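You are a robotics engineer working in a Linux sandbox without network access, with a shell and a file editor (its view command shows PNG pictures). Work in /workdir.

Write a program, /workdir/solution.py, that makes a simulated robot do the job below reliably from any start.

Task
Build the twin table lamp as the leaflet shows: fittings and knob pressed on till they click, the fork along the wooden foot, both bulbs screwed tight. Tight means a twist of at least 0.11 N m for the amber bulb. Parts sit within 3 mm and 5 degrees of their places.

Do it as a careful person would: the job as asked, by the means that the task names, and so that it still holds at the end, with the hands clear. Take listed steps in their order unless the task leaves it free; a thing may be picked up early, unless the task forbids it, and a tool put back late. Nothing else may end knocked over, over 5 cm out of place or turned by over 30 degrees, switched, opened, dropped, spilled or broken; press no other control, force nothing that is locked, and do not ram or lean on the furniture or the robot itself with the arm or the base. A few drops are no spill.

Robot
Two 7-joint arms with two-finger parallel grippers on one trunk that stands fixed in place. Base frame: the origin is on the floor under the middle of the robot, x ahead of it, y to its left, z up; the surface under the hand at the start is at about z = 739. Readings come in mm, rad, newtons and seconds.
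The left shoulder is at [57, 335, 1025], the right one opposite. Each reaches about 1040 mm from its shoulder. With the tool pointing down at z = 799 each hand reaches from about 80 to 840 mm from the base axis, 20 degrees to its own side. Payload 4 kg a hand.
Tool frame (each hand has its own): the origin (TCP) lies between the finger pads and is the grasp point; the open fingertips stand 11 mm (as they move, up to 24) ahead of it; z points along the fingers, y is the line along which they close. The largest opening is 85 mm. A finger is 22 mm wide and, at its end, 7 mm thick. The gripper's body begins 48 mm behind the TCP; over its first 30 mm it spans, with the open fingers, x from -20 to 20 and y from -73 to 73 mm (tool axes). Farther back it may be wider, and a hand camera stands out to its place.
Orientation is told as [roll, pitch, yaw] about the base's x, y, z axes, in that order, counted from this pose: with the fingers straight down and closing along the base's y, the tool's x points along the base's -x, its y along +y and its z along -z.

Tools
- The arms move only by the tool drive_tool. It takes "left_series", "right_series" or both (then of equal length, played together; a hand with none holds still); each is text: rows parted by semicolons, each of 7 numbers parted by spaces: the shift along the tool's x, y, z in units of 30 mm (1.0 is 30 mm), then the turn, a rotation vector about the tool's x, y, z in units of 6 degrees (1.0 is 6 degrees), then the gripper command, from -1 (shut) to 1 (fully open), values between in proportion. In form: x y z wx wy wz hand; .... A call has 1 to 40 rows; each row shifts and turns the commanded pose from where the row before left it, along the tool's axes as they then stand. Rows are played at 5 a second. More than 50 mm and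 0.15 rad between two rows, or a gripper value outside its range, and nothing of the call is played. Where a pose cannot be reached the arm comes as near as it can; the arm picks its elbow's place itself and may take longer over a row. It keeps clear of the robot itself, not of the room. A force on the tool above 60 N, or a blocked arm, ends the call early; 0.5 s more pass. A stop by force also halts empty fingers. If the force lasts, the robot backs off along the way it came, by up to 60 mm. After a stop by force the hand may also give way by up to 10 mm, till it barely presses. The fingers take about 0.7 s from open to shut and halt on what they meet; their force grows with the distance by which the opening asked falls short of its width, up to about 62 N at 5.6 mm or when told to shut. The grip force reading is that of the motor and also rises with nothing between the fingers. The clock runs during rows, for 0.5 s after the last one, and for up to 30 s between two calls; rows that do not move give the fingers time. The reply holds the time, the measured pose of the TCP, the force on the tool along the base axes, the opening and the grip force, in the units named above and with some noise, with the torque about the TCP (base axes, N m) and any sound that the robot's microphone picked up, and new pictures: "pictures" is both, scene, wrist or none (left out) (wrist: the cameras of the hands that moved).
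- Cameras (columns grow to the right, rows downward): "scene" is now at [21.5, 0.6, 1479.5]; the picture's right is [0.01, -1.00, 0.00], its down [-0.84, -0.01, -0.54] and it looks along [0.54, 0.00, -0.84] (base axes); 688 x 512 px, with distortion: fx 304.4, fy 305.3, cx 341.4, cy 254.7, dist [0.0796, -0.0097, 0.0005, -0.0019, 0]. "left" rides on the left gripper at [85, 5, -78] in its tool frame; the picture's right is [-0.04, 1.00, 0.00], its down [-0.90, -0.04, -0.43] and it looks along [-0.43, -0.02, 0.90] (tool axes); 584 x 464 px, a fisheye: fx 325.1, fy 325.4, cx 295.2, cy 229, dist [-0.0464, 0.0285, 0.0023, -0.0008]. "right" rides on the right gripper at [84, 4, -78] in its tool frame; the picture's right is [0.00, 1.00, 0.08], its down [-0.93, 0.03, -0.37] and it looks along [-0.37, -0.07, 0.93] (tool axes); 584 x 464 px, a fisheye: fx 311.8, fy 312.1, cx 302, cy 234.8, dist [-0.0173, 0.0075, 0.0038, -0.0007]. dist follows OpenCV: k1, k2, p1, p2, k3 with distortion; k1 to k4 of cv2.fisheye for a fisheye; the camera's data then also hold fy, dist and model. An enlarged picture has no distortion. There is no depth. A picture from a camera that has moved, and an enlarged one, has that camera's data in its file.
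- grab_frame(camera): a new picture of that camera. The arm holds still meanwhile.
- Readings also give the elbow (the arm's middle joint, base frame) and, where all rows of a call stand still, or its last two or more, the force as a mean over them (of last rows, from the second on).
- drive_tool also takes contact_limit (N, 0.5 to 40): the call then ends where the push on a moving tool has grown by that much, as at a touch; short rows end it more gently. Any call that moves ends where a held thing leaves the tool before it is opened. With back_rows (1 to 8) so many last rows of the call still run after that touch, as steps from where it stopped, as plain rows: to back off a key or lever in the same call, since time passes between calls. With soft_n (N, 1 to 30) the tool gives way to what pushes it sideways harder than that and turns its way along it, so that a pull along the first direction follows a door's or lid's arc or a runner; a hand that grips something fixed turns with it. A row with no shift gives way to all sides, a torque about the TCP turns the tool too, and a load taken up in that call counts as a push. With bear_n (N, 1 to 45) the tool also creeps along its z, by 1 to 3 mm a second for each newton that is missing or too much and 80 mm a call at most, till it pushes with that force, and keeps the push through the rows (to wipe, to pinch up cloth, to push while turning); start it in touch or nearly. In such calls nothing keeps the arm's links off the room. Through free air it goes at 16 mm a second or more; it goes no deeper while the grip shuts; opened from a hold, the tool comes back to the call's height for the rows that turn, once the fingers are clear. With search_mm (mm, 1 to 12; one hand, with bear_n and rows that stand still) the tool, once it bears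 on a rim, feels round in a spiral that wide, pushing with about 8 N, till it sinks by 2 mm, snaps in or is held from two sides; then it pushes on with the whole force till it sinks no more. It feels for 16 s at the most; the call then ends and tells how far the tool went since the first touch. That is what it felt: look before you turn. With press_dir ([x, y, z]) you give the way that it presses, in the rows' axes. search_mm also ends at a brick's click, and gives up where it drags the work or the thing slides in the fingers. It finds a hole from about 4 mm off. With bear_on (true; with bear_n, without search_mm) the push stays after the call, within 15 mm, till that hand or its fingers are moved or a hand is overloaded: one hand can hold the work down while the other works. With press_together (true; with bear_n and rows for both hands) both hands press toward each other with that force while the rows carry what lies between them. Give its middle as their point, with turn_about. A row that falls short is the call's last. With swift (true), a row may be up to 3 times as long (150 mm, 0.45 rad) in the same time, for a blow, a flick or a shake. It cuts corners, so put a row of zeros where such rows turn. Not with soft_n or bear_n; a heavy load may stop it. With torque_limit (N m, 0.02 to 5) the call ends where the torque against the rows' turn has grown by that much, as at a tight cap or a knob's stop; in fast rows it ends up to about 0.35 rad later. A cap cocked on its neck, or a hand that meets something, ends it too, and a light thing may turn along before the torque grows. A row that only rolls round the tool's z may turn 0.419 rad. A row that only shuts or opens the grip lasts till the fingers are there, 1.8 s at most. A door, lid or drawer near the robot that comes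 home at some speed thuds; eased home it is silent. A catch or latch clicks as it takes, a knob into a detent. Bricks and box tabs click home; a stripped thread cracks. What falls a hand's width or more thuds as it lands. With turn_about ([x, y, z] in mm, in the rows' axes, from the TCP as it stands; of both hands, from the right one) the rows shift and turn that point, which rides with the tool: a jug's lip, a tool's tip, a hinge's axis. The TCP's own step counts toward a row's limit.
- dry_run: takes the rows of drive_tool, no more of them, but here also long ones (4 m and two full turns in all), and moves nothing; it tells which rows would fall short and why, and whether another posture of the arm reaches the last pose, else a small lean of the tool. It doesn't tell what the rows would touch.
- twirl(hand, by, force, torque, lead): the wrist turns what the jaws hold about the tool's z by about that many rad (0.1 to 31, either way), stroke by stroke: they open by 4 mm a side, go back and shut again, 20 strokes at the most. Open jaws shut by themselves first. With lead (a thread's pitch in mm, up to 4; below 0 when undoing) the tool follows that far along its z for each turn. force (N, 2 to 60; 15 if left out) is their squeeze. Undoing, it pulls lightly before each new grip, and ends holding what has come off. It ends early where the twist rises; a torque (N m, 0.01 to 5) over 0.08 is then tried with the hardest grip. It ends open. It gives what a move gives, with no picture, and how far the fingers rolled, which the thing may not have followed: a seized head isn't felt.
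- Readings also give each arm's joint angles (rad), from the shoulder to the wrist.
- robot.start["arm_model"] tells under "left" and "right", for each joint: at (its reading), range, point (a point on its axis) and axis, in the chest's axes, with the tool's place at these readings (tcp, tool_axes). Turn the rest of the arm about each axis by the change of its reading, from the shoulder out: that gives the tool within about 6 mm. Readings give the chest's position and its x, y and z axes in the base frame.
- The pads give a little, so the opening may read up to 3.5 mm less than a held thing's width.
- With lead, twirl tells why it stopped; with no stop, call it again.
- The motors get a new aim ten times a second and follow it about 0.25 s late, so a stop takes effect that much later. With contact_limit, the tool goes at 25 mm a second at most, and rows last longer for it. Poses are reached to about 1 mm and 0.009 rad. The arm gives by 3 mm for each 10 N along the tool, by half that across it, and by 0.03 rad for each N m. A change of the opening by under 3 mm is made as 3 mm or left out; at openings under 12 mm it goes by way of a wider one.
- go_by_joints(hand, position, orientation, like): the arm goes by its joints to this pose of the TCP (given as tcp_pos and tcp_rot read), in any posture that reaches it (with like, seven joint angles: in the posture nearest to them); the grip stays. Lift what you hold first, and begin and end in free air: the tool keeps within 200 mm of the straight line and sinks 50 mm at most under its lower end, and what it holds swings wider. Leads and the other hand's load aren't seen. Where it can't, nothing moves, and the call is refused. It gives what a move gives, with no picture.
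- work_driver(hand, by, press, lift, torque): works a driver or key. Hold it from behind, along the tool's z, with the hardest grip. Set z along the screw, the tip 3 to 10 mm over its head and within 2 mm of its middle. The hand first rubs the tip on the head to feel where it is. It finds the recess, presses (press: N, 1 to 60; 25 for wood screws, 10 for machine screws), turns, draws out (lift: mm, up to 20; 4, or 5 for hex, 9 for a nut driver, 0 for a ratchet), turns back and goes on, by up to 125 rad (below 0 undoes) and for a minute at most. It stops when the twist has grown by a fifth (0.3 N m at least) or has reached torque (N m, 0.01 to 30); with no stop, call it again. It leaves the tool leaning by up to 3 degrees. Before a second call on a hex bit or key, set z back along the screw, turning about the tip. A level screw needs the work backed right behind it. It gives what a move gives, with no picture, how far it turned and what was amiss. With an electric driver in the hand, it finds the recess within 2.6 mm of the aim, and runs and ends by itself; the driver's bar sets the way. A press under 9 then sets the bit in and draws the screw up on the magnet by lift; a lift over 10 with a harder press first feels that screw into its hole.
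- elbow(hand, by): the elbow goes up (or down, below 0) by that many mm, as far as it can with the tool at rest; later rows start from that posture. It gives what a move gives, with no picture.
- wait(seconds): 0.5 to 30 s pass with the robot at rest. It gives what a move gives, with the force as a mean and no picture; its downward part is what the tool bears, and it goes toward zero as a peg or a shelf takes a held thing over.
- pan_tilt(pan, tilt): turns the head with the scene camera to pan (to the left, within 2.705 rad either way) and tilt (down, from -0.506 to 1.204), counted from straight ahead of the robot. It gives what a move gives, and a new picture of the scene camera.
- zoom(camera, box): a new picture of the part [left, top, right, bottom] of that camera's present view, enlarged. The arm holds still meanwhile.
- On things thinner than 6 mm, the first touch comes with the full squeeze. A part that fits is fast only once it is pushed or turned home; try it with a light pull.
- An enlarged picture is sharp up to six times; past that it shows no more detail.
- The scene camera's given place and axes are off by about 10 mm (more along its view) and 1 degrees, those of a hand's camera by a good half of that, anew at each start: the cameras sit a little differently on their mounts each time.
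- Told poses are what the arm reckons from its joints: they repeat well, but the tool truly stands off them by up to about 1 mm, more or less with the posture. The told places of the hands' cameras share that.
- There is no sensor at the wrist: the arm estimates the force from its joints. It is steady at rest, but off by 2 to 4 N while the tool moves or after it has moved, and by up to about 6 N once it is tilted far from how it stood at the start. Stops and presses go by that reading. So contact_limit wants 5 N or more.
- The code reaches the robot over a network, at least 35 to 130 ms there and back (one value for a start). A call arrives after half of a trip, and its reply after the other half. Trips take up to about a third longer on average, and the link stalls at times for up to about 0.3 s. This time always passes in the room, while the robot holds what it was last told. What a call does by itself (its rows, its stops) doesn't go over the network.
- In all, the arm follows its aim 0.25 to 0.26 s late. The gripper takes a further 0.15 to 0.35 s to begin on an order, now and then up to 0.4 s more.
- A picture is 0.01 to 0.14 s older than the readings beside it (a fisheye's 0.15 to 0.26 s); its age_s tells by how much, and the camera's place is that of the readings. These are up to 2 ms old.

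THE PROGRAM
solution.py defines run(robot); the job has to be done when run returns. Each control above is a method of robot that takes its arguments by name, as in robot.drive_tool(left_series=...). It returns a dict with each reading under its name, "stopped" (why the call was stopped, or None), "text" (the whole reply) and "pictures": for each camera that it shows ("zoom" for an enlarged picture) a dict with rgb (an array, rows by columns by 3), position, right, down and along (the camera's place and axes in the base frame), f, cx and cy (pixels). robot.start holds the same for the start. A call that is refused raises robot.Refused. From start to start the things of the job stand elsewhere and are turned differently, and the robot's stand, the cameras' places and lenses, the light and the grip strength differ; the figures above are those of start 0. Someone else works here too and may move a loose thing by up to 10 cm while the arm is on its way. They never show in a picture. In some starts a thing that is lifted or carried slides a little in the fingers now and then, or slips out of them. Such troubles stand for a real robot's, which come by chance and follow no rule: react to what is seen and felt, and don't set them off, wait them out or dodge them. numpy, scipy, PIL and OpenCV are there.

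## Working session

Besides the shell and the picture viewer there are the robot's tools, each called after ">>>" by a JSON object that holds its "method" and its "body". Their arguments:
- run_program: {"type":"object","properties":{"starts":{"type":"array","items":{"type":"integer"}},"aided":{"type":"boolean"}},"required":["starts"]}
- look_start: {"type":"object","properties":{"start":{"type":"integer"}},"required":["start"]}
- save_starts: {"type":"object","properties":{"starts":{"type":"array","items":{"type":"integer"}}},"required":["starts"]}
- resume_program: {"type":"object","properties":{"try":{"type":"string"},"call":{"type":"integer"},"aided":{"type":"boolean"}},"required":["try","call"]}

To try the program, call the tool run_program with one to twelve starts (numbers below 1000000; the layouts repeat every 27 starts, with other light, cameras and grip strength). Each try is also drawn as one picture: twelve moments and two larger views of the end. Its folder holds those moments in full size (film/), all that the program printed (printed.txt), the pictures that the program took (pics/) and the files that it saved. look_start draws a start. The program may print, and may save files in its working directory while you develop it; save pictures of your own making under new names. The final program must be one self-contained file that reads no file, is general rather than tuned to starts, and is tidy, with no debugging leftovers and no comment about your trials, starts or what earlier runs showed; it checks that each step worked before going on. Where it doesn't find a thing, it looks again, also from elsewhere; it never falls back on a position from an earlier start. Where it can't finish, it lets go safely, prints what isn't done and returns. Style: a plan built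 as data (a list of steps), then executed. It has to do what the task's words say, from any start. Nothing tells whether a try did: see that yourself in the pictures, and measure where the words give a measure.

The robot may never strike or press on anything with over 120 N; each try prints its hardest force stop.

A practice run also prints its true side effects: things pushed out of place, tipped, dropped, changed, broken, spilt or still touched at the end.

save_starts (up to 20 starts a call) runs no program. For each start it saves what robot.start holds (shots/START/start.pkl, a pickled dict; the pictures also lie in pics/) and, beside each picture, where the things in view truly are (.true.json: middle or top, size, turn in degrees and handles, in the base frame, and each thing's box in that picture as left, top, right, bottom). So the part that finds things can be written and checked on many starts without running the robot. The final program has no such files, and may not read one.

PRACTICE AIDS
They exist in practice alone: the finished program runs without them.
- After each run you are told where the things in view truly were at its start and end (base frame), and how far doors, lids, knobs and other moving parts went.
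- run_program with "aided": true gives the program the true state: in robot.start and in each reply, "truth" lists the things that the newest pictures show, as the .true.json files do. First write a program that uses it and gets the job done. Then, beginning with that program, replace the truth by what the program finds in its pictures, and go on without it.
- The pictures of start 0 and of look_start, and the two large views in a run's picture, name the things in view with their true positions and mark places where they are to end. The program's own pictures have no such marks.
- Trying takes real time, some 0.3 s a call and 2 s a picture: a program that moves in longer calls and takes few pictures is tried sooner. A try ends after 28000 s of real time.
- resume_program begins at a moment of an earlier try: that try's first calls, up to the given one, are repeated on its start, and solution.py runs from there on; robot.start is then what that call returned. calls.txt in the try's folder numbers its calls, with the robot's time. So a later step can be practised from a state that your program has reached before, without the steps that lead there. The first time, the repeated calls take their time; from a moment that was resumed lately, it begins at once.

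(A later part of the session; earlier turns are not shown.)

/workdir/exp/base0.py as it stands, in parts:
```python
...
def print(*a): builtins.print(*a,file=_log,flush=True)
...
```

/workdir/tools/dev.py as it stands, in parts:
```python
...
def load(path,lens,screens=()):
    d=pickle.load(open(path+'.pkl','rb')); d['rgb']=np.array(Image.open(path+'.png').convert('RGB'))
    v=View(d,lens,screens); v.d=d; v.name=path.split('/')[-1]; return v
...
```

>>> {"method": "run_program", "body": {"starts": [27,28,29,30,32,33,34,35,36,37,38,58]}}

```text
start 27: the program ran to its end; ended at 1403 s after 425 calls; force stops 0; side effects: none; picture: runs/015_start27/film.png
truly, at the start (base frame, mm): wooden lamp foot middle [354.0, 72.0, 766.0], turned 49.0 degrees; drilled pipe shade middle [580.0, 73.0, 772.0], turned -175.0 degrees; drilled pipe shade middle [591.0, 199.0, 772.0], turned 179.0 degrees; black dimmer knob middle [698.0, -43.0, 748.0], turned 87.0 degrees; white stem pipe middle [512.0, 232.0, 777.0], turned -114.0 degrees; grey pipe fork middle [742.0, 101.0, 790.0], turned -73.0 degrees; red end cap middle [654.0, 145.0, 749.0], turned -53.0 degrees; black lamp holder middle [741.0, -167.0, 762.0], turned -96.0 degrees; amber bulb middle [608.0, -259.0, 753.0], turned -73.0 degrees; black lamp holder middle [495.0, -150.0, 762.0], turned 48.0 degrees; amber bulb middle [717.0, -97.0, 753.0], turned -153.0 degrees; opal bulb middle [637.0, 282.0, 770.0], turned -141.0 degrees; white cable gland middle [605.0, 323.0, 759.0], turned -141.0 degrees; blue gland nut middle [574.0, 361.0, 763.0], turned -141.0 degrees; drilled parts block middle [605.0, 323.0, 750.0], turned -141.0 degrees; grey wall plate middle [723.0, 358.0, 788.0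], turned -61.0 degrees
truly, at the end (base frame, mm): wooden lamp foot middle [354.0, 72.0, 766.0], turned 50.0 degrees; drilled pipe shade middle [580.0, 73.0, 772.0], turned -175.0 degrees; drilled pipe shade middle [591.0, 199.0, 772.0], turned 179.0 degrees; black dimmer knob middle [410.0, 96.0, 781.0], turned 147.0 degrees; white stem pipe middle [346.0, 79.0, 812.0], turned -144.0 degrees; grey pipe fork middle [346.0, 79.0, 862.0], turned -131.0 degrees; red end cap middle [346.0, 79.0, 887.0], turned -24.0 degrees; black lamp holder middle [384.0, 123.0, 904.0], turned -35.0 degrees; amber bulb middle [384.0, 123.0, 939.0], turned -36.0 degrees; black lamp holder middle [308.0, 35.0, 904.0], turned -32.0 degrees; amber bulb middle [717.0, -97.0, 753.0], turned -153.0 degrees; cream lamp holder middle [576.0, 474.0, 758.0], turned -47.0 degrees; blue gland nut middle [574.0, 361.0, 763.0], turned -141.0 degrees
first bulb: the first bulb does not get tight
first bulb: the first bulb does not get tight
first bulb: the right arm stopped short: out of reach
first bulb: the right arm stopped short: out of reach
first bulb: the right arm stopped short: out of reach
first bulb: the right arm stopped short: out of reach
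Not done: screw_in first bulb, screw_in second bulb, set_on first shade, set_on second shade, straighten fork

start 28: the program ran to its end; ended at 1080 s after 412 calls; force stops 0; side effects: none; picture: runs/015_start28/film.png
truly, at the start (base frame, mm): wooden lamp foot middle [523.0, -19.0, 770.0], turned 10.0 degrees; drilled pipe shade middle [609.0, 164.0, 776.0], turned -119.0 degrees; drilled pipe shade middle [767.0, 223.0, 776.0], turned -137.0 degrees; black dimmer knob middle [616.0, 241.0, 751.0], turned 19.0 degrees; white stem pipe middle [627.0, 109.0, 781.0], turned -62.0 degrees; grey pipe fork middle [703.0, 24.0, 788.0], turned -67.0 degrees; red end cap middle [802.0, 51.0, 752.0], turned 50.0 degrees; black lamp holder middle [503.0, -253.0, 765.0], turned 154.0 degrees; amber bulb middle [710.0, -351.0, 756.0], turned -74.0 degrees; black lamp holder middle [499.0, -131.0, 765.0], turned 50.0 degrees; amber bulb middle [750.0, -224.0, 756.0], turned -120.0 degrees; four-hole block middle [622.0, -216.0, 752.0], turned -96.0 degrees; blue gland nut middle [611.0, 303.0, 766.0], turned -96.0 degrees; white cable gland middle [660.0, 298.0, 762.0], turned -96.0 degrees; opal bulb middle [713.0, 292.0, 774.0], turned -96.0 degrees; drilled parts block middle [660.0, 298.0, 754.0], turned -96.0 degrees
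truly, at the end (base frame, mm): wooden lamp foot middle [523.0, -19.0, 770.0], turned 10.0 degrees; drilled pipe shade middle [579.0, 2.0, 938.0], turned -133.0 degrees; drilled pipe shade middle [462.0, -17.0, 938.0], turned 164.0 degrees; black dimmer knob middle [582.0, -36.0, 786.0], turned 74.0 degrees; white stem pipe middle [521.0, -8.0, 817.0], turned -31.0 degrees; grey pipe fork middle [521.0, -8.0, 869.0], turned -170.0 degrees; red end cap middle [521.0, -8.0, 894.0], turned 35.0 degrees; black lamp holder middle [462.0, -18.0, 911.0], turned 153.0 degrees; amber bulb middle [579.0, 2.0, 947.0], turned 42.0 degrees; black lamp holder middle [579.0, 2.0, 911.0], turned 47.0 degrees; amber bulb middle [462.0, -18.0, 947.0], turned -153.0 degrees
second holder: the second holder has not clicked home
The lamp is built.

start 29: the program ran to its end; ended at 1043 s after 429 calls; force stops 0; side effects: none; picture: runs/015_start29/film.png
truly, at the start (base frame, mm): wooden lamp foot middle [598.0, 7.0, 761.0], turned -87.0 degrees; drilled pipe shade middle [753.0, 242.0, 767.0], turned -80.0 degrees; drilled pipe shade middle [565.0, 219.0, 767.0], turned 50.0 degrees; black dimmer knob middle [519.0, -300.0, 743.0], turned 56.0 degrees; white stem pipe middle [479.0, 116.0, 772.0], turned -108.0 degrees; grey pipe fork middle [777.0, 58.0, 785.0], turned -149.0 degrees; red end cap middle [625.0, 208.0, 744.0], turned 3.0 degrees; black lamp holder middle [472.0, -27.0, 757.0], turned -61.0 degrees; amber bulb middle [778.0, -237.0, 748.0], turned 170.0 degrees; black lamp holder middle [528.0, -166.0, 757.0], turned 7.0 degrees; amber bulb middle [680.0, 66.0, 748.0], turned 118.0 degrees; opal bulb middle [612.0, 291.0, 765.0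], turned -118.0 degrees; blue gland nut middle [523.0, 339.0, 758.0], turned -118.0 degrees; white cable gland middle [566.0, 316.0, 754.0], turned -118.0 degrees; drilled parts block middle [566.0, 316.0, 745.0], turned -118.0 degrees; four-hole block middle [650.0, -234.0, 743.0], turned -92.0 degrees
truly, at the end (base frame, mm): wooden lamp foot middle [598.0, 8.0, 761.0], turned -88.0 degrees; drilled pipe shade middle [753.0, 242.0, 767.0], turned -80.0 degrees; drilled pipe shade middle [565.0, 219.0, 767.0], turned 50.0 degrees; black dimmer knob middle [574.0, -47.0, 775.0], turned 85.0 degrees; white stem pipe middle [610.0, 8.0, 807.0], turned -125.0 degrees; grey pipe fork middle [610.0, 8.0, 858.0], turned -88.0 degrees; red end cap middle [610.0, 8.0, 882.0], turned 90.0 degrees; black lamp holder middle [608.0, 67.0, 899.0], turned -47.0 degrees; amber bulb middle [611.0, -51.0, 935.0], turned 164.0 degrees; black lamp holder middle [611.0, -50.0, 900.0], turned 8.0 degrees; amber bulb middle [680.0, 66.0, 748.0], turned 118.0 degrees; blue gland nut middle [523.0, 339.0, 758.0], turned -118.0 degrees; cream lamp holder middle [561.0, 413.0, 753.0], turned -95.0 degrees; white cable gland middle [566.0, 316.0, 754.0], turned -118.0 degrees; drilled parts block middle [566.0, 316.0, 745.0], turned -118.0 degrees
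second bulb: no hand can take the bulb to its seat
second bulb: no hand can take the bulb to its seat
second bulb: the right arm stopped short: out of reach
second bulb: the right arm stopped short: out of reach
second bulb: the right arm stopped short: out of reach
second bulb: the left arm stopped short: out of reach
Not done: screw_in second bulb, set_on first shade, set_on second shade, straighten fork

start 30: the simulator could not run this start; take another

start 32: the program did not end by itself; ended at 377 s after 133 calls; force stops 0; side effects: none; picture: runs/015_start32/film.png
truly, at the start (base frame, mm): wooden lamp foot middle [531.0, 33.0, 763.0], turned 84.0 degrees; drilled pipe shade middle [504.0, 184.0, 769.0], turned -51.0 degrees; drilled pipe shade middle [675.0, -17.0, 769.0], turned -34.0 degrees; black dimmer knob middle [592.0, 250.0, 745.0], turned 42.0 degrees; white stem pipe middle [643.0, 45.0, 774.0], turned -62.0 degrees; grey pipe fork middle [755.0, 91.0, 787.0], turned 0.0 degrees; red end cap middle [726.0, -118.0, 746.0], turned -155.0 degrees; black lamp holder middle [813.0, -274.0, 759.0], turned -4.0 degrees; amber bulb middle [668.0, 148.0, 750.0], turned 157.0 degrees; black lamp holder middle [540.0, -281.0, 759.0], turned 109.0 degrees; amber bulb middle [496.0, -127.0, 750.0], turned 162.0 degrees; opal bulb middle [675.0, 273.0, 767.0], turned -140.0 degrees; blue gland nut middle [610.0, 350.0, 760.0], turned -140.0 degrees; white cable gland middle [642.0, 313.0, 756.0], turned -140.0 degrees; drilled parts block middle [642.0, 313.0, 747.0], turned -140.0 degrees; cream lamp holder middle [546.0, 416.0, 755.0], turned -49.0 degrees
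truly, at the end (base frame, mm): wooden lamp foot middle [530.0, 34.0, 763.0], turned 85.0 degrees; drilled pipe shade middle [504.0, 184.0, 769.0], turned -51.0 degrees; drilled pipe shade middle [675.0, -17.0, 769.0], turned -34.0 degrees; black dimmer knob middle [562.0, 86.0, 778.0], turned 12.0 degrees; white stem pipe middle [519.0, 35.0, 809.0], turned -62.0 degrees; grey pipe fork middle [519.0, 35.0, 860.0], turned -96.0 degrees; red end cap middle [726.0, -118.0, 746.0], turned -155.0 degrees; black lamp holder middle [813.0, -274.0, 759.0], turned -4.0 degrees; amber bulb middle [668.0, 148.0, 750.0], turned 157.0 degrees; black lamp holder middle [540.0, -281.0, 759.0], turned 109.0 degrees; amber bulb middle [496.0, -127.0, 750.0], turned 162.0 degrees; peg block middle [755.0, 91.0, 755.0], turned -84.0 degrees; opal bulb middle [675.0, 273.0, 767.0], turned -140.0 degrees; white cable gland middle [642.0, 313.0, 756.0], turned -140.0 degrees; drilled parts block middle [642.0, 313.0, 747.0], turned -140.0 degrees; four-hole block middle [653.0, -205.0, 745.0], turned -107.0 degrees

start 33: the program ran to its end; ended at 1270 s after 461 calls; force stops 0; side effects: none; picture: runs/015_start33/film.png
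truly, at the start (base frame, mm): wooden lamp foot middle [597.0, 17.0, 767.0], turned -91.0 degrees; drilled pipe shade middle [660.0, 168.0, 773.0], turned 96.0 degrees; drilled pipe shade middle [763.0, 199.0, 773.0], turned 47.0 degrees; black dimmer knob middle [734.0, -77.0, 749.0], turned 139.0 degrees; white stem pipe middle [467.0, 147.0, 778.0], turned -131.0 degrees; grey pipe fork middle [745.0, 79.0, 785.0], turned 151.0 degrees; red end cap middle [630.0, 276.0, 750.0], turned -141.0 degrees; black lamp holder middle [456.0, 64.0, 763.0], turned 180.0 degrees; amber bulb middle [411.0, -11.0, 754.0], turned 162.0 degrees; black lamp holder middle [601.0, -280.0, 763.0], turned -39.0 degrees; amber bulb middle [741.0, -241.0, 754.0], turned 6.0 degrees; four-hole block middle [591.0, -174.0, 750.0], turned -92.0 degrees; blue gland nut middle [530.0, 289.0, 764.0], turned -60.0 degrees; white cable gland middle [572.0, 314.0, 760.0], turned -60.0 degrees; drilled parts block middle [572.0, 314.0, 752.0], turned -60.0 degrees; opal bulb middle [616.0, 340.0, 771.0], turned -60.0 degrees
truly, at the end (base frame, mm): wooden lamp foot middle [612.0, 25.0, 767.0], turned -134.0 degrees; drilled pipe shade middle [660.0, 168.0, 773.0], turned 96.0 degrees; drilled pipe shade middle [763.0, 199.0, 773.0], turned 47.0 degrees; black dimmer knob middle [555.0, 4.0, 782.0], turned 111.0 degrees; white stem pipe middle [620.0, 17.0, 813.0], turned -174.0 degrees; grey pipe fork middle [620.0, 17.0, 863.0], turned 46.0 degrees; red end cap middle [620.0, 17.0, 888.0], turned -48.0 degrees; black lamp holder middle [580.0, -25.0, 905.0], turned 109.0 degrees; amber bulb middle [579.0, -25.0, 940.0], turned -174.0 degrees; black lamp holder middle [660.0, 59.0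, 905.0], turned -61.0 degrees; amber bulb middle [660.0, 60.0, 940.0], turned -19.0 degrees; cream lamp holder middle [570.0, 402.0, 759.0], turned -119.0 degrees; blue gland nut middle [530.0, 289.0, 764.0], turned -60.0 degrees; white cable gland middle [572.0, 314.0, 760.0], turned -60.0 degrees; drilled parts block middle [572.0, 314.0, 752.0], turned -60.0 degrees; opal bulb middle [616.0, 340.0, 771.0], turned -60.0 degrees
second bulb: the second holder is not where it was
second bulb: the second bulb does not get tight
second bulb: the right arm stopped short: out of reach
second bulb: the right arm stopped short: out of reach
second bulb: the right arm stopped short: out of reach
second bulb: the right arm stopped short: out of reach
Not done: screw_in second bulb, set_on first shade, set_on second shade, straighten fork

start 34: the simulator could not run this start; take another

start 35: the program did not end by itself; ended at 107 s after 59 calls; force stops 0; side effects: none; picture: runs/015_start35/film.png
truly, at the start (base frame, mm): wooden lamp foot middle [577.0, 51.0, 769.0], turned -90.0 degrees; drilled pipe shade middle [709.0, 197.0, 775.0], turned -158.0 degrees; drilled pipe shade middle [460.0, 112.0, 775.0], turned -79.0 degrees; black dimmer knob middle [372.0, 148.0, 750.0], turned -79.0 degrees; white stem pipe middle [416.0, 62.0, 780.0], turned -76.0 degrees; grey pipe fork middle [729.0, 52.0, 793.0], turned -105.0 degrees; red end cap middle [659.0, 26.0, 751.0], turned -113.0 degrees; black lamp holder middle [700.0, -95.0, 764.0], turned -94.0 degrees; amber bulb middle [614.0, 190.0, 755.0], turned 28.0 degrees; black lamp holder middle [462.0, -107.0, 764.0], turned 122.0 degrees; amber bulb middle [735.0, -172.0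, 755.0], turned -154.0 degrees; blue gland nut middle [495.0, 317.0, 765.0], turned -62.0 degrees; four-hole block middle [589.0, -183.0, 751.0], turned 40.0 degrees; white cable gland middle [540.0, 340.0, 762.0], turned -62.0 degrees; drilled parts block middle [540.0, 340.0, 753.0], turned -62.0 degrees; opal bulb middle [587.0, 365.0, 773.0], turned -62.0 degrees
truly, at the end (base frame, mm): wooden lamp foot middle [577.0, 51.0, 769.0], turned -90.0 degrees; drilled pipe shade middle [709.0, 197.0, 775.0], turned -158.0 degrees; drilled pipe shade middle [460.0, 112.0, 775.0], turned -79.0 degrees; black dimmer knob middle [372.0, 148.0, 750.0], turned -79.0 degrees; white stem pipe middle [416.0, 62.0, 780.0], turned -76.0 degrees; grey pipe fork middle [729.0, 52.0, 793.0], turned -105.0 degrees; red end cap middle [659.0, 26.0, 751.0], turned -113.0 degrees; black lamp holder middle [700.0, -95.0, 764.0], turned -94.0 degrees; amber bulb middle [614.0, 190.0, 755.0], turned 28.0 degrees; black lamp holder middle [462.0, -107.0, 764.0], turned 122.0 degrees; amber bulb middle [735.0, -172.0, 755.0], turned -154.0 degrees; peg block middle [729.0, 52.0, 761.0], turned -88.0 degrees; blue gland nut middle [495.0, 317.0, 765.0], turned -62.0 degrees; white cable gland middle [540.0, 340.0, 762.0], turned -62.0 degrees; four-hole block middle [589.0, -183.0, 751.0], turned 40.0 degrees; drilled parts block middle [540.0, 340.0, 753.0], turned -62.0 degrees

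start 36: the program ran to its end; ended at 265 s after 125 calls; force stops 0; side effects: none; picture: runs/015_start36/film.png
truly, at the start (base frame, mm): wooden lamp foot middle [565.0, 57.0, 767.0], turned -175.0 degrees; drilled pipe shade middle [611.0, 296.0, 773.0], turned -39.0 degrees; drilled pipe shade middle [728.0, 161.0, 773.0], turned 149.0 degrees; black dimmer knob middle [698.0, 15.0, 749.0], turned -74.0 degrees; white stem pipe middle [650.0, 144.0, 778.0], turned -95.0 degrees; grey pipe fork middle [805.0, 44.0, 791.0], turned -86.0 degrees; red end cap middle [701.0, 267.0, 750.0], turned 171.0 degrees; black lamp holder middle [525.0, -89.0, 763.0], turned 170.0 degrees; amber bulb middle [685.0, -69.0, 754.0], turned -82.0 degrees; black lamp holder middle [592.0, -179.0, 763.0], turned -132.0 degrees; amber bulb middle [703.0, -232.0, 754.0], turned 180.0 degrees; four-hole block middle [692.0, -153.0, 750.0], turned -91.0 degrees; blue gland nut middle [580.0, 371.0, 764.0], turned -90.0 degrees; white cable gland middle [630.0, 370.0, 760.0], turned -90.0 degrees; cream lamp holder middle [573.0, 443.0, 759.0], turned -108.0 degrees; drilled parts block middle [630.0, 370.0, 751.0], turned -90.0 degrees
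truly, at the end (base frame, mm): wooden lamp foot middle [565.0, 57.0, 767.0], turned -175.0 degrees; drilled pipe shade middle [611.0, 296.0, 773.0], turned -39.0 degrees; drilled pipe shade middle [728.0, 161.0, 773.0], turned 149.0 degrees; black dimmer knob middle [698.0, 15.0, 749.0], turned -74.0 degrees; white stem pipe middle [650.0, 144.0, 778.0], turned -95.0 degrees; grey pipe fork middle [805.0, 44.0, 791.0], turned -86.0 degrees; red end cap middle [701.0, 267.0, 750.0], turned 171.0 degrees; black lamp holder middle [525.0, -89.0, 763.0], turned 170.0 degrees; amber bulb middle [685.0, -69.0, 754.0], turned -82.0 degrees; black lamp holder middle [592.0, -179.0, 763.0], turned -132.0 degrees; amber bulb middle [703.0, -232.0, 754.0], turned 180.0 degrees; cream lamp holder middle [573.0, 443.0, 759.0], turned -108.0 degrees; blue gland nut middle [580.0, 371.0, 764.0], turned -90.0 degrees
knob: the left arm stopped short: out of reach
knob: the left arm stopped short: out of reach
knob: the left arm stopped short: out of reach
knob: the left arm stopped short: out of reach
knob: the left arm stopped short: out of reach
knob: the left arm stopped short: out of reach
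Not done: press_on knob, press_on stem, press_on fork, press_on cap, press_on first holder, press_on second holder, screw_in first bulb, screw_in second bulb, set_on first shade, set_on second shade, straighten fork

start 37: the simulator could not run this start; take another

start 38: the simulator could not run this start; take another

start 58: the program did not end by itself; ended at 108 s after 59 calls; force stops 0; side effects: none; picture: runs/015_start58/film.png
truly, at the start (base frame, mm): wooden lamp foot middle [489.0, -75.0, 771.0], turned -179.0 degrees; drilled pipe shade middle [488.0, 149.0, 777.0], turned 102.0 degrees; drilled pipe shade middle [724.0, 202.0, 777.0], turned 35.0 degrees; black dimmer knob middle [699.0, -365.0, 751.0], turned 22.0 degrees; white stem pipe middle [569.0, 69.0, 782.0], turned -71.0 degrees; grey pipe fork middle [740.0, -33.0, 796.0], turned -101.0 degrees; red end cap middle [646.0, -144.0, 752.0], turned -77.0 degrees; black lamp holder middle [426.0, -325.0, 766.0], turned -156.0 degrees; amber bulb middle [655.0, 2.0, 757.0], turned 148.0 degrees; black lamp holder middle [606.0, -335.0, 767.0], turned -119.0 degrees; amber bulb middle [747.0, -161.0, 757.0], turned 62.0 degrees; blue gland nut middle [529.0, 266.0, 767.0], turned -106.0 degrees; white cable gland middle [579.0, 252.0, 763.0], turned -106.0 degrees; opal bulb middle [632.0, 237.0, 775.0], turned -106.0 degrees; drilled parts block middle [579.0, 252.0, 754.0], turned -106.0 degrees; cream lamp holder middle [482.0, 329.0, 762.0], turned -84.0 degrees
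truly, at the end (base frame, mm): wooden lamp foot middle [489.0, -75.0, 771.0], turned -179.0 degrees; drilled pipe shade middle [488.0, 149.0, 777.0], turned 102.0 degrees; drilled pipe shade middle [724.0, 202.0, 777.0], turned 35.0 degrees; black dimmer knob middle [699.0, -365.0, 751.0], turned 22.0 degrees; white stem pipe middle [569.0, 69.0, 782.0], turned -71.0 degrees; grey pipe fork middle [740.0, -33.0, 796.0], turned -101.0 degrees; red end cap middle [646.0, -144.0, 752.0], turned -77.0 degrees; black lamp holder middle [426.0, -325.0, 766.0], turned -156.0 degrees; amber bulb middle [655.0, 2.0, 757.0], turned 148.0 degrees; black lamp holder middle [606.0, -335.0, 767.0], turned -119.0 degrees; amber bulb middle [747.0, -161.0, 757.0], turned 62.0 degrees; four-hole block middle [621.0, -248.0, 752.0], turned -87.0 degrees; peg block middle [740.0, -33.0, 762.0], turned -101.0 degrees; blue gland nut middle [529.0, 266.0, 767.0], turned -106.0 degrees; opal bulb middle [632.0, 237.0, 775.0], turned -106.0 degrees; white cable gland middle [579.0, 252.0, 763.0], turned -106.0 degrees
```

```bash
cd /workdir; ls runs | grep 015; for s in 32 35 58; do echo == $s; cat runs/015_start$s/printed.txt | tail -5; tail -2 runs/015_start$s/log.txt | cut -c1-200; tail -2 runs/015_start$s/calls.txt | cut -c1-200; done; free -m; cat /sys/fs/cgroup/memory.max /sys/fs/cgroup/memory.peak /sys/fs/cgroup/memory.events 2>/dev/null; dmesg 2>/dev/null | tail -5; df -h /workdir; du -sh runs
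```

```text
015_start27
015_start28
015_start29
015_start30
015_start32
015_start33
015_start34
015_start35
015_start36
015_start37
015_start38
015_start58
== 32
 #131 l t 373.7 [521.1 38.6 901.4] F [0.1 -0.4 0.8] gap 31.6 J [0.4 1.1 1.1] 1306 
 #132 l t 376.4 [526.2 53.9 961.9] F [0.1 1.2 0.9] gap 31.6 J [0.4 1.2 1.2] 1326 
132 376.4 s drive_tool
133 376.6 s zoom
== 35
fit update foot [52, 48] d [0.1 -0. 0.2] rot [0. 0. 0.] m 0.78
fit update knob [54, 42] d [2.2 1.8 0.7] rot [-2.7 0.5 -0. ] m 0.05
58 105.1 s zoom
59 107.0 s drive_tool
== 58
fit update knob [58, 34] d [1.9 -1.9 -1.8] rot [-1.1 1.7 -0. ] m 0.03
found fork [738.4 -33.2 796.2] 0 0.79
58 106.4 s zoom
59 108.0 s drive_tool
               total        used        free      shared  buff/cache   available
Mem:            3984         353        3157          13         699        3631
Swap:              0           0           0
Filesystem      Size  Used Avail Use% Mounted on
/dev/vda        252G  2.9G   79G   4% /
1.6G	runs
```

```bash
cd /workdir && for s in 36 27 29 33; do echo == $s; grep -B3 'TROUBLE.*stopped short' runs/015_start$s/log.txt | head -10 | cut -c1-420; done
```

```text
== 36
 #44 r t 87.7 [299.3 -479.7 1059. ] F [0.6 -0.6 -0.3] gap 85.2 J [0. 1.3 0.8] 1444 
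 #45 l t 93.2 [549.7 82.1 929.3] F [-0.4 -1.4 1.8] gap 85.2 J [0.8 1.4 -2.9] 1296 
 #47 l t 95.0 [544.4 70.7 927.5] F [-1.2 0.5 0.8] gap 85.2 J [1.2 1.7 -2.9] 1208 ['left hand out of reach, approached as far as the arm can: row 5 (row 5: joint 1 at its end (1 is at the shoulder); short by 5.0 mm and 0.087 rad)']
TROUBLE the left arm stopped short: out of reach
--
 #51 l t 104.0 [570.3 330.1 1039.2] F [1.2 -0.6 1.9] gap 85.2 J [1.1 1.3 -0.9] 1329 
 #53 l t 106.1 [719.2 320. 1038.2] F [2.3 -1.2 2. ] gap 85.2 J [1.2 1.3 -0.7] 1281 
 #55 l t 108.5 [720.9 90.7 1039.4] F [1.5 -0.4 1.6] gap 85.2 J [1.4 1.5 -1. ] 1245 ['left hand out of reach, approached as far as the arm can: row 8 (row 8: joint 1 at its end (1 is at the shoulder); short by 11.0 mm and 0.0 rad)']
TROUBLE the left arm stopped short: out of reach
--
== 27
 #357 r t 1285.6 [499. -252.4 1024.8] F [1.2 1. -0.7] gap 85.0 J [0.9 1.7 1.5] 1278 
 #359 r t 1290.2 [562.3 -358.2 1030.2] F [2.5 -0.8 0.1] gap 85.0 J [0.7 1.5 0.8] 1240 
 #361 r t 1293.3 [549.1 -143.2 979.8] F [1.1 0.5 0. ] gap 85.0 J [1.3 1.9 0. ] 1236 ['right hand out of reach, approached as far as the arm can: row 8 (row 8: joint 1 at its end (1 is at the shoulder); short by 11.0 mm and 0.035 rad)']
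TROUBLE the right arm stopped short: out of reach
--
 #378 r t 1323.0 [570.3 -270.2 1039.2] F [1. 1.2 0.1] gap 85.0 J [0.9 1.1 -0.8] 1385 
 #380 r t 1325.7 [720.3 -260. 1039.1] F [2.1 0.9 -0.1] gap 85.0 J [1. 1.2 -0.7] 1320 
 #382 r t 1329.1 [720.3 -90.5 1039.3] F [0.3 0. -0.6] gap 85.0 J [1.4 1.5 -0.9] 1248 ['right hand out of reach, approached as far as the arm can: row 6 (row 6: joint 1 at its end (1 is at the shoulder); short by 30.0 mm and 0.0 rad)']
TROUBLE the right arm stopped short: out of reach
--
== 29
 #374 r t 948.8 [499.8 -244.3 997. ] F [-0.7 0.4 -0.3] gap 85.1 J [0.9 1.6 1.5] 1301 
 #376 r t 953.3 [571.5 -348.5 1005.2] F [0.8 0.9 -0.8] gap 85.1 J [0.6 1.4 0.9] 1269 
 #378 r t 956.4 [560.1 -147.2 955.4] F [1.7 -0.9 0. ] gap 85.1 J [1.2 1.8 0.1] 1243 ['right hand out of reach, approached as far as the arm can: row 8 (row 8: joint 1 at its end (1 is at the shoulder); short by 8.0 mm and 0.035 rad)']
TROUBLE the right arm stopped short: out of reach
--
 #395 r t 984.6 [569.7 -270.5 1039.5] F [1. -0.6 0.3] gap 85.1 J [0.8 1. -0.8] 1393 
 #397 r t 987.1 [719.9 -260.4 1039.1] F [1.2 0. -0.1] gap 85.1 J [1. 1.2 -0.7] 1326 
 #399 r t 990.3 [722. -92.2 1038.8] F [1. 0.3 0.3] gap 85.1 J [1.4 1.5 -1. ] 1255 ['right hand out of reach, approached as far as the arm can: row 6 (row 6: joint 1 at its end (1 is at the shoulder); short by 32.0 mm and 0.0 rad)']
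TROUBLE the right arm stopped short: out of reach
--
== 33
 #393 r t 1151.2 [503.3 -279.7 1010.7] F [-1.3 1.6 -1.1] gap 85.3 J [0.7 1.5 1.7] 1342 
 #395 r t 1155.7 [540.6 -364.6 1008.7] F [-1. 2. -0.5] gap 85.3 J [0.3 1.3 1.1] 1320 
 #397 r t 1159.0 [528.7 -150.7 968.5] F [-1.6 0. -0.2] gap 85.3 J [1.2 1.8 0. ] 1265 ['right hand out of reach, approached as far as the arm can: row 9 (row 9: joint 1 at its end (1 is at the shoulder); short by 10.0 mm and 0.035 rad)']
TROUBLE the right arm stopped short: out of reach
--
 #414 r t 1189.3 [569.7 -271.1 1038.6] F [-1.8 1.2 0.3] gap 85.3 J [0.8 1.1 -0.8] 1389 
 #416 r t 1191.9 [720.4 -259.2 1039.1] F [-0.9 0.7 -1.3] gap 85.3 J [1. 1.2 -0.7] 1324 
 #418 r t 1195.3 [720.3 -90.3 1040.5] F [-2.4 0.7 -1.5] gap 85.3 J [1.4 1.5 -0.9] 1250 ['right hand out of reach, approached as far as the arm can: row 6 (row 6: joint 1 at its end (1 is at the shoulder); short by 30.0 mm and 0.0 rad)']
TROUBLE the right arm stopped short: out of reach
--
```

```bash
cd /workdir && python - <<'EOF'
import pickle,numpy as np
np.set_printoptions(precision=2,suppress=True,linewidth=200)
s=pickle.load(open('shots/4/start.pkl','rb'))
for h in ('left','right'):
    m=s['arm_model'][h]
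    for k,v in m.items(): print(h,k,np.array(v).round(2).tolist())
EOF
grep -v dry_run runs/015_start36/log.txt | sed -n 1,32p | cut -c1-130; cat exp/e1.py | head -40
```

```text
left at [-0.02, 0.51, -0.6, 1.35, 0.29, 1.36, 2.56]
left range [[-3.05, 3.05], [-2.2, 2.2], [-3.05, 3.05], [0.03, 2.53], [-3.05, 3.05], [-2.04, 2.04], [-3.05, 3.05]]
left point [[60.0, 330.0, -128.4], [59.9, 335.4, 0.0], [163.2, 343.5, 183.2], [263.7, 339.9, 368.1], [431.0, 222.8, 326.1], [517.5, 165.8, 303.8], [517.4, 165.7, 136.3]]
left axis [[0.0, 0.0, -1.0], [-0.02, 1.0, 0.0], [0.49, 0.01, 0.87], [0.48, 0.83, -0.28], [0.82, -0.54, -0.21], [0.55, 0.84, 0.0], [0.0, 0.0, -1.0]]
 #1 l t 1.4 [467.3 278. 1076.6] F [-0.4 0.3 0.9] gap 85.2 J [0.7 1.7 1.9] 1350 
 #2 r t 3.0 [529.5 -118.6 996.4] F [1.4 -0.4 0.4] gap 85.2 J [0.2 1.3 1.9] 1381 
STEP press_on knob call 2 cpu 0
 #3 r t 7.8 [299.9 -480.5 1059.2] F [0.4 -0.7 0. ] gap 85.2 J [0. 1.3 0.9] 1445 
 #4 l t 14.0 [410.2 319.8 1039.5] F [0.2 -0.6 1.3] gap 85.2 J [0.3 0.9 -0.3] 1437 
 #6 l t 16.3 [570.4 330.9 1038.4] F [1. 0.1 2.3] gap 85.2 J [-0.5 0.9 0.4] 1422 
 #8 l t 18.5 [719.9 319.8 1039.4] F [1.8 -0.6 2.3] gap 85.2 J [-0.7 1. 0.4] 1357 
 #10 l t 21.0 [719.1 79.9 1038.1] F [1.9 0.2 1.5] gap 85.2 J [-0.6 1.2 -0.1] 1312 
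 #12 l t 23.1 [570.4 90.5 1039.5] F [1.8 -0.9 2.2] gap 85.2 J [-0.4 1. -0.1] 1383 
 #14 l t 25.3 [409.8 79.9 1038.6] F [1. -0.5 0.9] gap 85.2 J [-0.2 1. -0.4] 1421 
 #16 l t 29.2 [300.3 480.6 1058.7] F [-0.4 0.1 1. ] gap 85.2 J [-0. 1.3 1. ] 1444 
 #17 r t 31.4 [409.4 -319.6 1038.8] F [0.9 -0.5 1. ] gap 85.2 J [-0. 0.9 -0. ] 1444 
 #19 r t 33.5 [569.9 -330.3 1038.3] F [2.2 -0.5 1.9] gap 85.2 J [0.1 0.8 -0.1] 1434 
 #21 r t 35.6 [719.9 -320.6 1039.7] F [0.6 -0.3 1.2] gap 85.2 J [0.1 0.9 -0.1] 1383 
 #23 r t 38.3 [719.6 -79.9 1037.3] F [1.3 -1.1 1. ] gap 85.2 J [0.3 1.1 -0.6] 1348 
 #25 r t 40.4 [570.4 -90.6 1040.4] F [1.7 -0.4 0.9] gap 85.2 J [0.3 1. -0.7] 1415 
 #27 r t 42.6 [409.8 -80. 1039. ] F [1.8 -0.3 1.1] gap 85.2 J [0.3 1. -0.9] 1440 
 #29 r t 52.9 [523.7 71.6 925.9] F [-0.3 -0.5 -0.4] gap 85.2 J [0.6 1.4 2. ] 1279 
 #31 r t 58.4 [589.6 35. 927. ] F [0.9 0.6 -0.1] gap 85.2 J [0.1 1.3 1.3] 1253 
 #33 r t 61.2 [508.6 140. 902.4] F [0.7 -0.4 0.3] gap 85.2 J [0.6 1.4 0.7] 1261 
 #35 r t 65.4 [539.8 35.3 927. ] F [1.5 0.1 1.7] gap 85.2 J [0.3 0.5 -0.2] 1385 
 #37 r t 69.7 [617.4 -17.7 898.1] F [1.5 0.6 -0.2] gap 85.2 J [-0.3 1.3 -0.8] 1269 
 #39 r t 72.5 [535. 83.2 928.4] F [0.7 0.8 0.7] gap 85.2 J [0.3 1.3 -1.5] 1296 
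 #41 r t 76.6 [530.6 9.2 919.6] F [0.6 -0.3 0.2] gap 85.2 J [-0.2 1. -2.2] 1360 
 #43 r t 78.3 [530.5 9.4 998.8] F [0.4 -0.3 0.1] gap 85.2 J [-0.2 1.2 -2.2] 1376 
 #44 r t 87.7 [299.3 -479.7 1059. ] F [0.6 -0.6 -0.3] gap 85.2 J [0. 1.3 0.8] 1444 
 #45 l t 93.2 [549.7 82.1 929.3] F [-0.4 -1.4 1.8] gap 85.2 J [0.8 1.4 -2.9] 1296 
 #47 l t 95.0 [544.4 70.7 927.5] F [-1.2 0.5 0.8] gap 85.2 J [1.2 1.7 -2.9] 1208 ['left hand out of reach, approached as far as th
TROUBLE the left arm stopped short: out of reach
 #48 l t 99.7 [298.4 479.3 1059.3] F [-0.2 0.1 0.1] gap 85.2 J [0.8 2. -0.6] 1219 
 #49 l t 101.9 [409.7 319.9 1039. ] F [1.6 0.6 1.1] gap 85.2 J [0.8 1.3 -1. ] 1351 
 #51 l t 104.0 [570.3 330.1 1039.2] F [1.2 -0.6 1.9] gap 85.2 J [1.1 1.3 -0.9] 1329 
def run(robot):
    T={t['name']:t for t in robot.start['truth']}
    f=T['wooden lamp foot'];P=np.array(f['centre'])+[0,0,5]
    L=Arm(robot,'left');A=Arm(robot,'right')
    r=L.go([250,520,1100],0.5); print(r['text']); print(r.keys())
    k=0
    for yaw,lean,off,d in [(0,(0,0),(0,0),260),(0,(0,0),(.4,-.2),280),(0,(0,0),(-.4,-.2),280),(0,(0,0),(0,-.3),200),(0,(0,-.5),(0,0),240),(0,(0,.4),(0,0),240),(-.8,(.5,0),(0,0),240),(-.8,(-.5,0),(0,0),240),(-1.6,(0,0),(0,0),240),(-2.4,(0,0),(0,0),240),(-3.14,(0,0),(0,0),240),(-4.6,(0,0),(0,0),240)]:
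        A.look(P,d,yaw,lean,off)
        A.zoom(P,85,f'c{k:02d}');k+=1
        if k==1:
            A.frame('full0')
            for i in range(3): A.go(A.p)
            p=A.p.copy()
            for dx in (0.3,0.6,1,2,0,0): A.go(p+[dx,0,0])Traceback (most recent call last):
  File "<stdin>", line 6, in <module>
numpy._core._exceptions._UFuncOutputCastingError: Cannot cast ufunc 'multiply' output from dtype('float64') to dtype('bool') with casting rule 'same_kind'
```

```bash
cd /workdir && f() { grep -v 'dry_run\|^found' | grep -v '^ #[0-9]* [lr] t [^a-z]*gap [^a-z]*$' | cut -c1-${1:-250}; }; echo == 27; awk '/STEP screw_in first bulb/{p=1} p' runs/015_start27/log.txt | f 420 | head -42
```

```text
== 27
STEP screw_in first bulb call 210 cpu 125
way 171 right cost 4.3 width 34 lean 30 -41 [610.9 -243.3 768.7] [392.2 117.2 959.6]
fit sight bulb [214] d [1.2 1. -0. ] rot [-0. 0. 0.2] m 0.74
fit sight bulb [216] d [-0.1 -0.4 0. ] rot [-0. -0. 0.2] m 0.74
 #217 r {'contact_limit': 8} t 587.9 [611.8 -242.1 768.4] F [0.8 2.1 -2.5] gap 46.8 J [-0.6 1.4 -1.8] 1131 
fit sight_load bulb [220] d [-0.8 -0.2 0.4] rot [0. 0.5 -0. ] m 0.57
fit sight_load bulb [223] d [0.2 0.3 0.1] rot [-0. 1.2 0. ] m 0.68
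fit sight_seat holder [224] d [-1. 0.3 -0.2] rot [0. 0. 0.] m 0.80
fit sight_load bulb [226] d [0.4 -0.1 -0.1] rot [-0. 0.9 0. ] m 0.65
fit sight_seat holder [224, 227] d [-1.1 0.3 -0.9] rot [0. 0. 0.] m 0.79
togo 18.9 side [-0.1 0.4]
 #229 r {'contact_limit': 6} t 607.6 [393.8 116.2 964.4] F [3.4 -0.9 0.1] gap 32.8 J [-1. 1.8 -0.8] 1283 stopped in row 9 (right hand): TOUCH 
togo 5.7 side [0.5 -0.5]
fit check_seat bulb [232] d [-2.7 1.8 4.5] rot [0.4 -0.5 0. ] m 0.76
fit sight_seat holder [235] d [-0.2 0.1 0.1] rot [0. 0. 0.] m 0.72
fit check_seat bulb [236] d [0.3 -1. 4.9] rot [0.1 -0. 0. ] m 0.95
 #238 l {'contact_limit': 8} t 626.6 [384.3 122.1 963.8] F [-0.6 -0.2 0.7] gap 52.3 J [0.7 1.3 -0.7] 1366 
 #239 twirl l {'hand': 'left', 'by': 20, 'force': 20, 'torque': 0.2, 'lead': 2.8} t 692.8 [384.3 123.5 958.6] F [-0.8 -0.1 -1. ] gap 48.4 J [0.9 1.5 3.1] 1297 ['fingers rolled: 16.581', 'strokes: 6']
fit sight_seat holder [242] d [0.3 1.4 0.1] rot [0. 0. 0.] m 0.71
fit check_seat bulb [243] d [0.3 1.6 0.1] rot [0.1 -0.2 -0. ] m 0.95
 #245 l {'contact_limit': 8} t 704.7 [384.4 123.5 958.6] F [-0.8 0.3 0.3] gap 52.3 J [0.7 1.3 2. ] 1352 
 #246 twirl l {'hand': 'left', 'by': 20, 'force': 20, 'torque': 0.2, 'lead': 2.8} t 768.5 [384.3 123.8 959.3] F [-1.6 1.1 -1.2] gap 48.8 J [0.8 1.4 3.1] 1316 ['fingers rolled: 13.788', 'strokes: 5']
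fit sight_seat holder [249] d [0.3 1.3 0.1] rot [0. 0. 0.] m 0.80
fit check_seat bulb [250] d [0.3 0.4 0.3] rot [-0.1 -0.1 0. ] m 0.95
 #252 l {'contact_limit': 8} t 780.5 [383.7 122.7 959.2] F [-2. 0.7 -0.5] gap 52.6 J [0.7 1.3 2. ] 1350 
 #253 twirl l {'hand': 'left', 'by': 20, 'force': 20, 'torque': 0.14, 'lead': 2.8} t 855.3 [384.3 123.1 959.9] F [1.4 -1.5 0. ] gap 48.8 J [0.8 1.4 3.1] 1310 ['fingers rolled: 13.788', 'strokes: 5']
TROUBLE the first bulb does not get tight
fit update foot [287, 306] d [0.2 -0.5 -1. ] rot [0. 0. 0.5] m 0.65
fit follow_fork ? [283, 268] d [0.2 0.8 0.5] rot [0. 0. 0.2] m 0.65
fit update bulb [268, 298] d [-1. -0.4 0.6] rot [-1.6 1.8 -0. ] m 0.64
fit sight_seat holder [310] d [-0.1 -0.2 0.2] rot [0. 0. 0.] m 0.81
fit check_seat bulb [311] d [-0.3 0.3 0.3] rot [0.1 0. 0. ] m 0.95
 #313 l {'contact_limit': 8} t 993.4 [384.1 123.2 958.3] F [1.3 -1.9 -0.6] gap 52.3 J [0.6 1.2 -0.7] 1378 
 #314 twirl l {'hand': 'left', 'by': 20, 'force': 20, 'torque': 0.2, 'lead': 2.8} t 1065.5 [383.9 122.7 960. ] F [-1.5 1.3 -2.3] gap 48.8 J [0.9 1.4 3.1] 1307 ['fingers rolled: 16.581', 'strokes: 6']
fit sight_seat holder [317] d [0.5 0.4 0.1] rot [0. 0. 0.] m 0.80
fit check_seat bulb [318] d [0.3 -1. 0.1] rot [-0.2 -0.2 0. ] m 0.95
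 #320 l {'contact_limit': 8} t 1077.3 [384.2 122.9 958.7] F [-0.1 -0.8 0. ] gap 51.9 J [0.8 1.3 2. ] 1342 
 #321 twirl l {'hand': 'left', 'by': 20, 'force': 20, 'torque': 0.2, 'lead': 2.8} t 1142.2 [384.2 122.3 958.5] F [-0.3 0.2 -1.8] gap 48.8 J [0.9 1.4 3.1] 1300 ['fingers rolled: 13.788', 'strokes: 5']
fit sight_seat holder [324] d [0.7 0.4 0.1] rot [0. 0. 0.] m 0.82
fit check_seat bulb [325] d [0.3 -0.4 0.3] rot [0.1 -0.2 -0. ] m 0.95
 #327 l {'contact_limit': 8} t 1154.1 [384.3 122.9 959.1] F [0.8 -0.2 -1.2] gap 51.9 J [0.7 1.3 2. ] 1354 
 #328 twirl l {'hand': 'left', 'by': 20, 'force': 20, 'torque': 0.14, 'lead': 2.8} t 1229.5 [383.7 123.2 960.8] F [-0.3 -1. -1.6] gap 48.8 J [0.9 1.4 3.1] 1305 ['fingers rolled: 13.788', 'strokes: 5']
```

```bash
cd /workdir && grep -h twirl runs/015_*/log.txt runs/014*/log.txt | cut -c1-400 | sed "s/'hand': '[a-z]*', //"; f() { grep -v 'dry_run\|^found' | grep -v '^ #[0-9]* [lr] t [^a-z]*gap [^a-z]*$' | cut -c1-${1:-250}; }; echo == 33; awk '/STEP screw_in second bulb/{p=1} p' runs/015_start33/log.txt | f 200 | head -32; grep -rn "twirl" exp/e*.py | cut -c1-200; grep -h -A12 -i "twirl" runs/01[012]_start4/printed.txt | cut -c1-250 | head -40
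```

```text
 #239 twirl l {'by': 20, 'force': 20, 'torque': 0.2, 'lead': 2.8} t 692.8 [384.3 123.5 958.6] F [-0.8 -0.1 -1. ] gap 48.4 J [0.9 1.5 3.1] 1297 ['fingers rolled: 16.581', 'strokes: 6']
 #246 twirl l {'by': 20, 'force': 20, 'torque': 0.2, 'lead': 2.8} t 768.5 [384.3 123.8 959.3] F [-1.6 1.1 -1.2] gap 48.8 J [0.8 1.4 3.1] 1316 ['fingers rolled: 13.788', 'strokes: 5']
 #253 twirl l {'by': 20, 'force': 20, 'torque': 0.14, 'lead': 2.8} t 855.3 [384.3 123.1 959.9] F [1.4 -1.5 0. ] gap 48.8 J [0.8 1.4 3.1] 1310 ['fingers rolled: 13.788', 'strokes: 5']
 #314 twirl l {'by': 20, 'force': 20, 'torque': 0.2, 'lead': 2.8} t 1065.5 [383.9 122.7 960. ] F [-1.5 1.3 -2.3] gap 48.8 J [0.9 1.4 3.1] 1307 ['fingers rolled: 16.581', 'strokes: 6']
 #321 twirl l {'by': 20, 'force': 20, 'torque': 0.2, 'lead': 2.8} t 1142.2 [384.2 122.3 958.5] F [-0.3 0.2 -1.8] gap 48.8 J [0.9 1.4 3.1] 1300 ['fingers rolled: 13.788', 'strokes: 5']
 #328 twirl l {'by': 20, 'force': 20, 'torque': 0.14, 'lead': 2.8} t 1229.5 [383.7 123.2 960.8] F [-0.3 -1. -1.6] gap 48.8 J [0.9 1.4 3.1] 1305 ['fingers rolled: 13.788', 'strokes: 5']
 #330 twirl l {'by': 20, 'force': 20, 'torque': 0.2, 'lead': 2.8} t 845.0 [579.3 2.2 967.9] F [0.6 0. 2.1] gap 50.7 J [0.2 1.5 0.4] 1311 the twist at the wrist rose to the torque asked for ['fingers rolled: 13.806', 'strokes: 7', 'stopped: the twist at the wrist rose to the torque asked for']
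 #361 twirl l {'by': 20, 'force': 20, 'torque': 0.2, 'lead': 2.8} t 977.6 [461.3 -17.7 969.8] F [0.6 2.2 1.9] gap 50.7 J [0.2 1.3 0.6] 1369 the twist at the wrist rose to the torque asked for ['fingers rolled: 14.102', 'strokes: 7', 'stopped: the twist at the wrist rose to the torque asked for']
 #290 twirl r {'by': 20, 'force': 20, 'torque': 0.2, 'lead': 2.8} t 776.0 [612.7 -49.9 958.1] F [0.2 -1.1 -0.5] gap 49.3 J [0.1 1.4 0.1] 1310 the twist at the wrist rose to the torque asked for ['fingers rolled: 13.247', 'strokes: 7', 'stopped: the twist at the wrist rose to the torque asked for']
 #248 twirl r {'by': 20, 'force': 20, 'torque': 0.2, 'lead': 2.8} t 754.0 [608.8 -41.4 958.9] F [-1.1 1.8 -0.3] gap 47.9 J [-0.1 1.4 -0.5] 1309 the twist at the wrist rose to the torque asked for ['fingers rolled: 14.12', 'strokes: 7', 'stopped: the twist at the wrist rose to the torque asked for']
 #350 twirl l {'by': 20, 'force': 20, 'torque': 0.2, 'lead': 2.8} t 1056.9 [661.5 60.7 962.1] F [-1.3 -1.2 -0.1] gap 47.9 J [-1.2 1.8 0.7] 1196 the twist at the wrist rose to the torque asked for ['fingers rolled: 13.265', 'strokes: 7', 'stopped: the twist at the wrist rose to the torque asked for']
 #357 twirl l {'by': 20, 'force': 20, 'torque': 0.2, 'lead': 2.8} t 1079.5 [660.4 60.2 963. ] F [-0.4 -0.7 0.9] gap 48.3 J [-1.2 1.8 0.9] 1197 the twist at the wrist rose to the torque asked for ['fingers rolled: 0.035', 'strokes: 2', 'stopped: the twist at the wrist rose to the torque asked for']
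 #364 twirl l {'by': 20, 'force': 20, 'torque': 0.14, 'lead': 2.8} t 1102.3 [660.7 59.6 963.8] F [0.6 -0.8 1.5] gap 48.3 J [-1.2 1.8 1.1] 1198 the twist at the wrist rose to the torque asked for ['fingers rolled: 0.035', 'strokes: 2', 'stopped: the twist at the wrist rose to the torque asked for']
 #421 twirl r {'by': 20, 'force': 20, 'torque': 0.2, 'lead': 2.8} t 730.2 [424.9 -90.9 975.4] F [0.3 0.2 0.1] gap 51.6 J [-0.3 1.2 -1.1] 1411 the twist at the wrist rose to the torque asked for ['fingers rolled: 13.317', 'strokes: 7', 'stopped: the twist at the wrist rose to the torque asked for']
 #451 twirl r {'by': 20, 'force': 20, 'torque': 0.2, 'lead': 2.8} t 849.7 [547.6 -102.3 974.3] F [1.2 0.7 0.2] gap 51.9 J [-0. 1.3 -0.1] 1369 the twist at the wrist rose to the torque asked for ['fingers rolled: 13.596', 'strokes: 7', 'stopped: the twist at the wrist rose to the torque asked for']
== 33
STEP screw_in second bulb call 250 cpu 144
way 62 right cost 7.7 width 34 lean 45 -36 [730.5 -256.8 767.6] [612.5 65.1 960.8]
fit sight bulb [254] d [3. -4.2 0. ] rot [-0. 0. -8.] m 0.79
fit sight bulb [256] d [0.7 0.5 -0. ] rot [-0. -0. 0.4] m 0.82
 #257 r {'contact_limit': 8} t 774.4 [730.5 -255.8 767.3] F [0.1 1.9 0.2] gap 45.9 J [-1. 0.9 2.1] 1208 
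fit sight_load bulb [260] d [0.3 0.2 0.3] rot [-0. 0.1 0. ] m 0.61
fit sight_load bulb [263] d [-0.2 -0.4 -0.1] rot [-0. 0.4 0. ] m 0.51
fit sight_load bulb [263] d [-1.1 -0.2 2. ] rot [-0. 1.6 0. ] m 0.56
fit sight_seat holder [264] d [-0.6 0.3 0. ] rot [0. 0. 0.] m 0.03
TROUBLE the second holder is not where it was
 #267 r {'contact_limit': 5} t 799.3 [430.5 -17.3 768.3] F [0.8 -1.3 0.7] gap 32.6 J [-0.6 0.8 2.3] 1256 
fit update foot [301, 307] d [5.8 5.1 -0. ] rot [0. 0. -5.8] m 0.13
fit follow_fork ? [307, 320] d [-1.1 1.6 -0.3] rot [0. 0. 0.5] m 0.71
fit update bulb [320, 280] d [-0.8 0.4 0.1] rot [1. 0. -0.] m 0.06
way 212 left cost 4.6 width 34 lean 30 -41 [424.5 -16.9 769.9] [659.3 72.2 960. ]
fit sight bulb [326] d [-3.4 -1.2 0. ] rot [-0. 0. 7.5] m 0.78
fit sight bulb [328] d [-0.5 -0.2 0. ] rot [-0. -0. 0.8] m 0.78
 #329 l {'contact_limit': 8} t 949.6 [426.7 -18.2 769.6] F [-1.5 -0.2 0.2] gap 45.9 J [-0.8 1.6 -1.9] 1083 
fit sight_load bulb [332] d [-0. 0.5 0.2] rot [0. 0.6 0. ] m 0.74
fit sight_load bulb [335] d [0.2 -0.2 0.2] rot [0. 0.8 0. ] m 0.71
fit sight_seat holder [336] d [1.1 -1.1 0.1] rot [0. 0. 0.] m 0.59
fit sight_load bulb [338] d [-0.3 0.2 -0.6] rot [-0. 0.7 0. ] m 0.70
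fit sight_seat holder [336, 339] d [0.8 -2.4 0.6] rot [0. 0. 0.] m 0.57
togo 19.0 side [-0.2 -0.6]
 #341 l {'contact_limit': 6} t 966.6 [659.8 72.5 969.4] F [-0.9 1.2 4.4] gap 32.6 J [-1.5 1.7 -1.1] 1250 stopped in row 7 (left hand): TOUCH 
togo 9.7 side [1.2 0.4]
fit check_seat bulb [344] d [0.7 1.2 8.1] rot [0.5 -0.3 -0. ] m 0.84
fit sight_seat holder [346] d [1.2 -0.9 0. ] rot [0. 0. 0.] m 0.70
fit check_seat bulb [347] d [-1. 1.6 8.2] rot [0.2 -0.1 0. ] m 0.92
 #349 l {'contact_limit': 8} t 983.5 [661.1 61.3 967.1] F [-0.6 -1.1 1.5] gap 52.4 J [-1. 1.8 0.4] 1215 
 #350 twirl l {'hand': 'left', 'by': 20, 'force': 20, 'torque': 0.2, 'lead': 2.8} t 1056.9 [661.5 60.7 962.1] F [-1.3 -1.2 -0.1] gap 47.9 J [-1.2 1.8 0.7] 1196 the twist at the wrist rose to the torqu
fit check_seat bulb [352] d [-0.3 -1. 3.8] rot [-0. -0. -0.] m 0.93
exp/e6.py:20:        r=rig.call('twirl',hand='right',by=4,force=20,torque=.14,lead=2.8);log(r['right_wrist_torque'],r['right_tcp_rot'],[k for k in r if k[:4] not in('left','righ')])
exp/e7.py:12:        r=rig.call('twirl',hand='right',by=1,force=20,torque=tq,lead=.1);tr()
```

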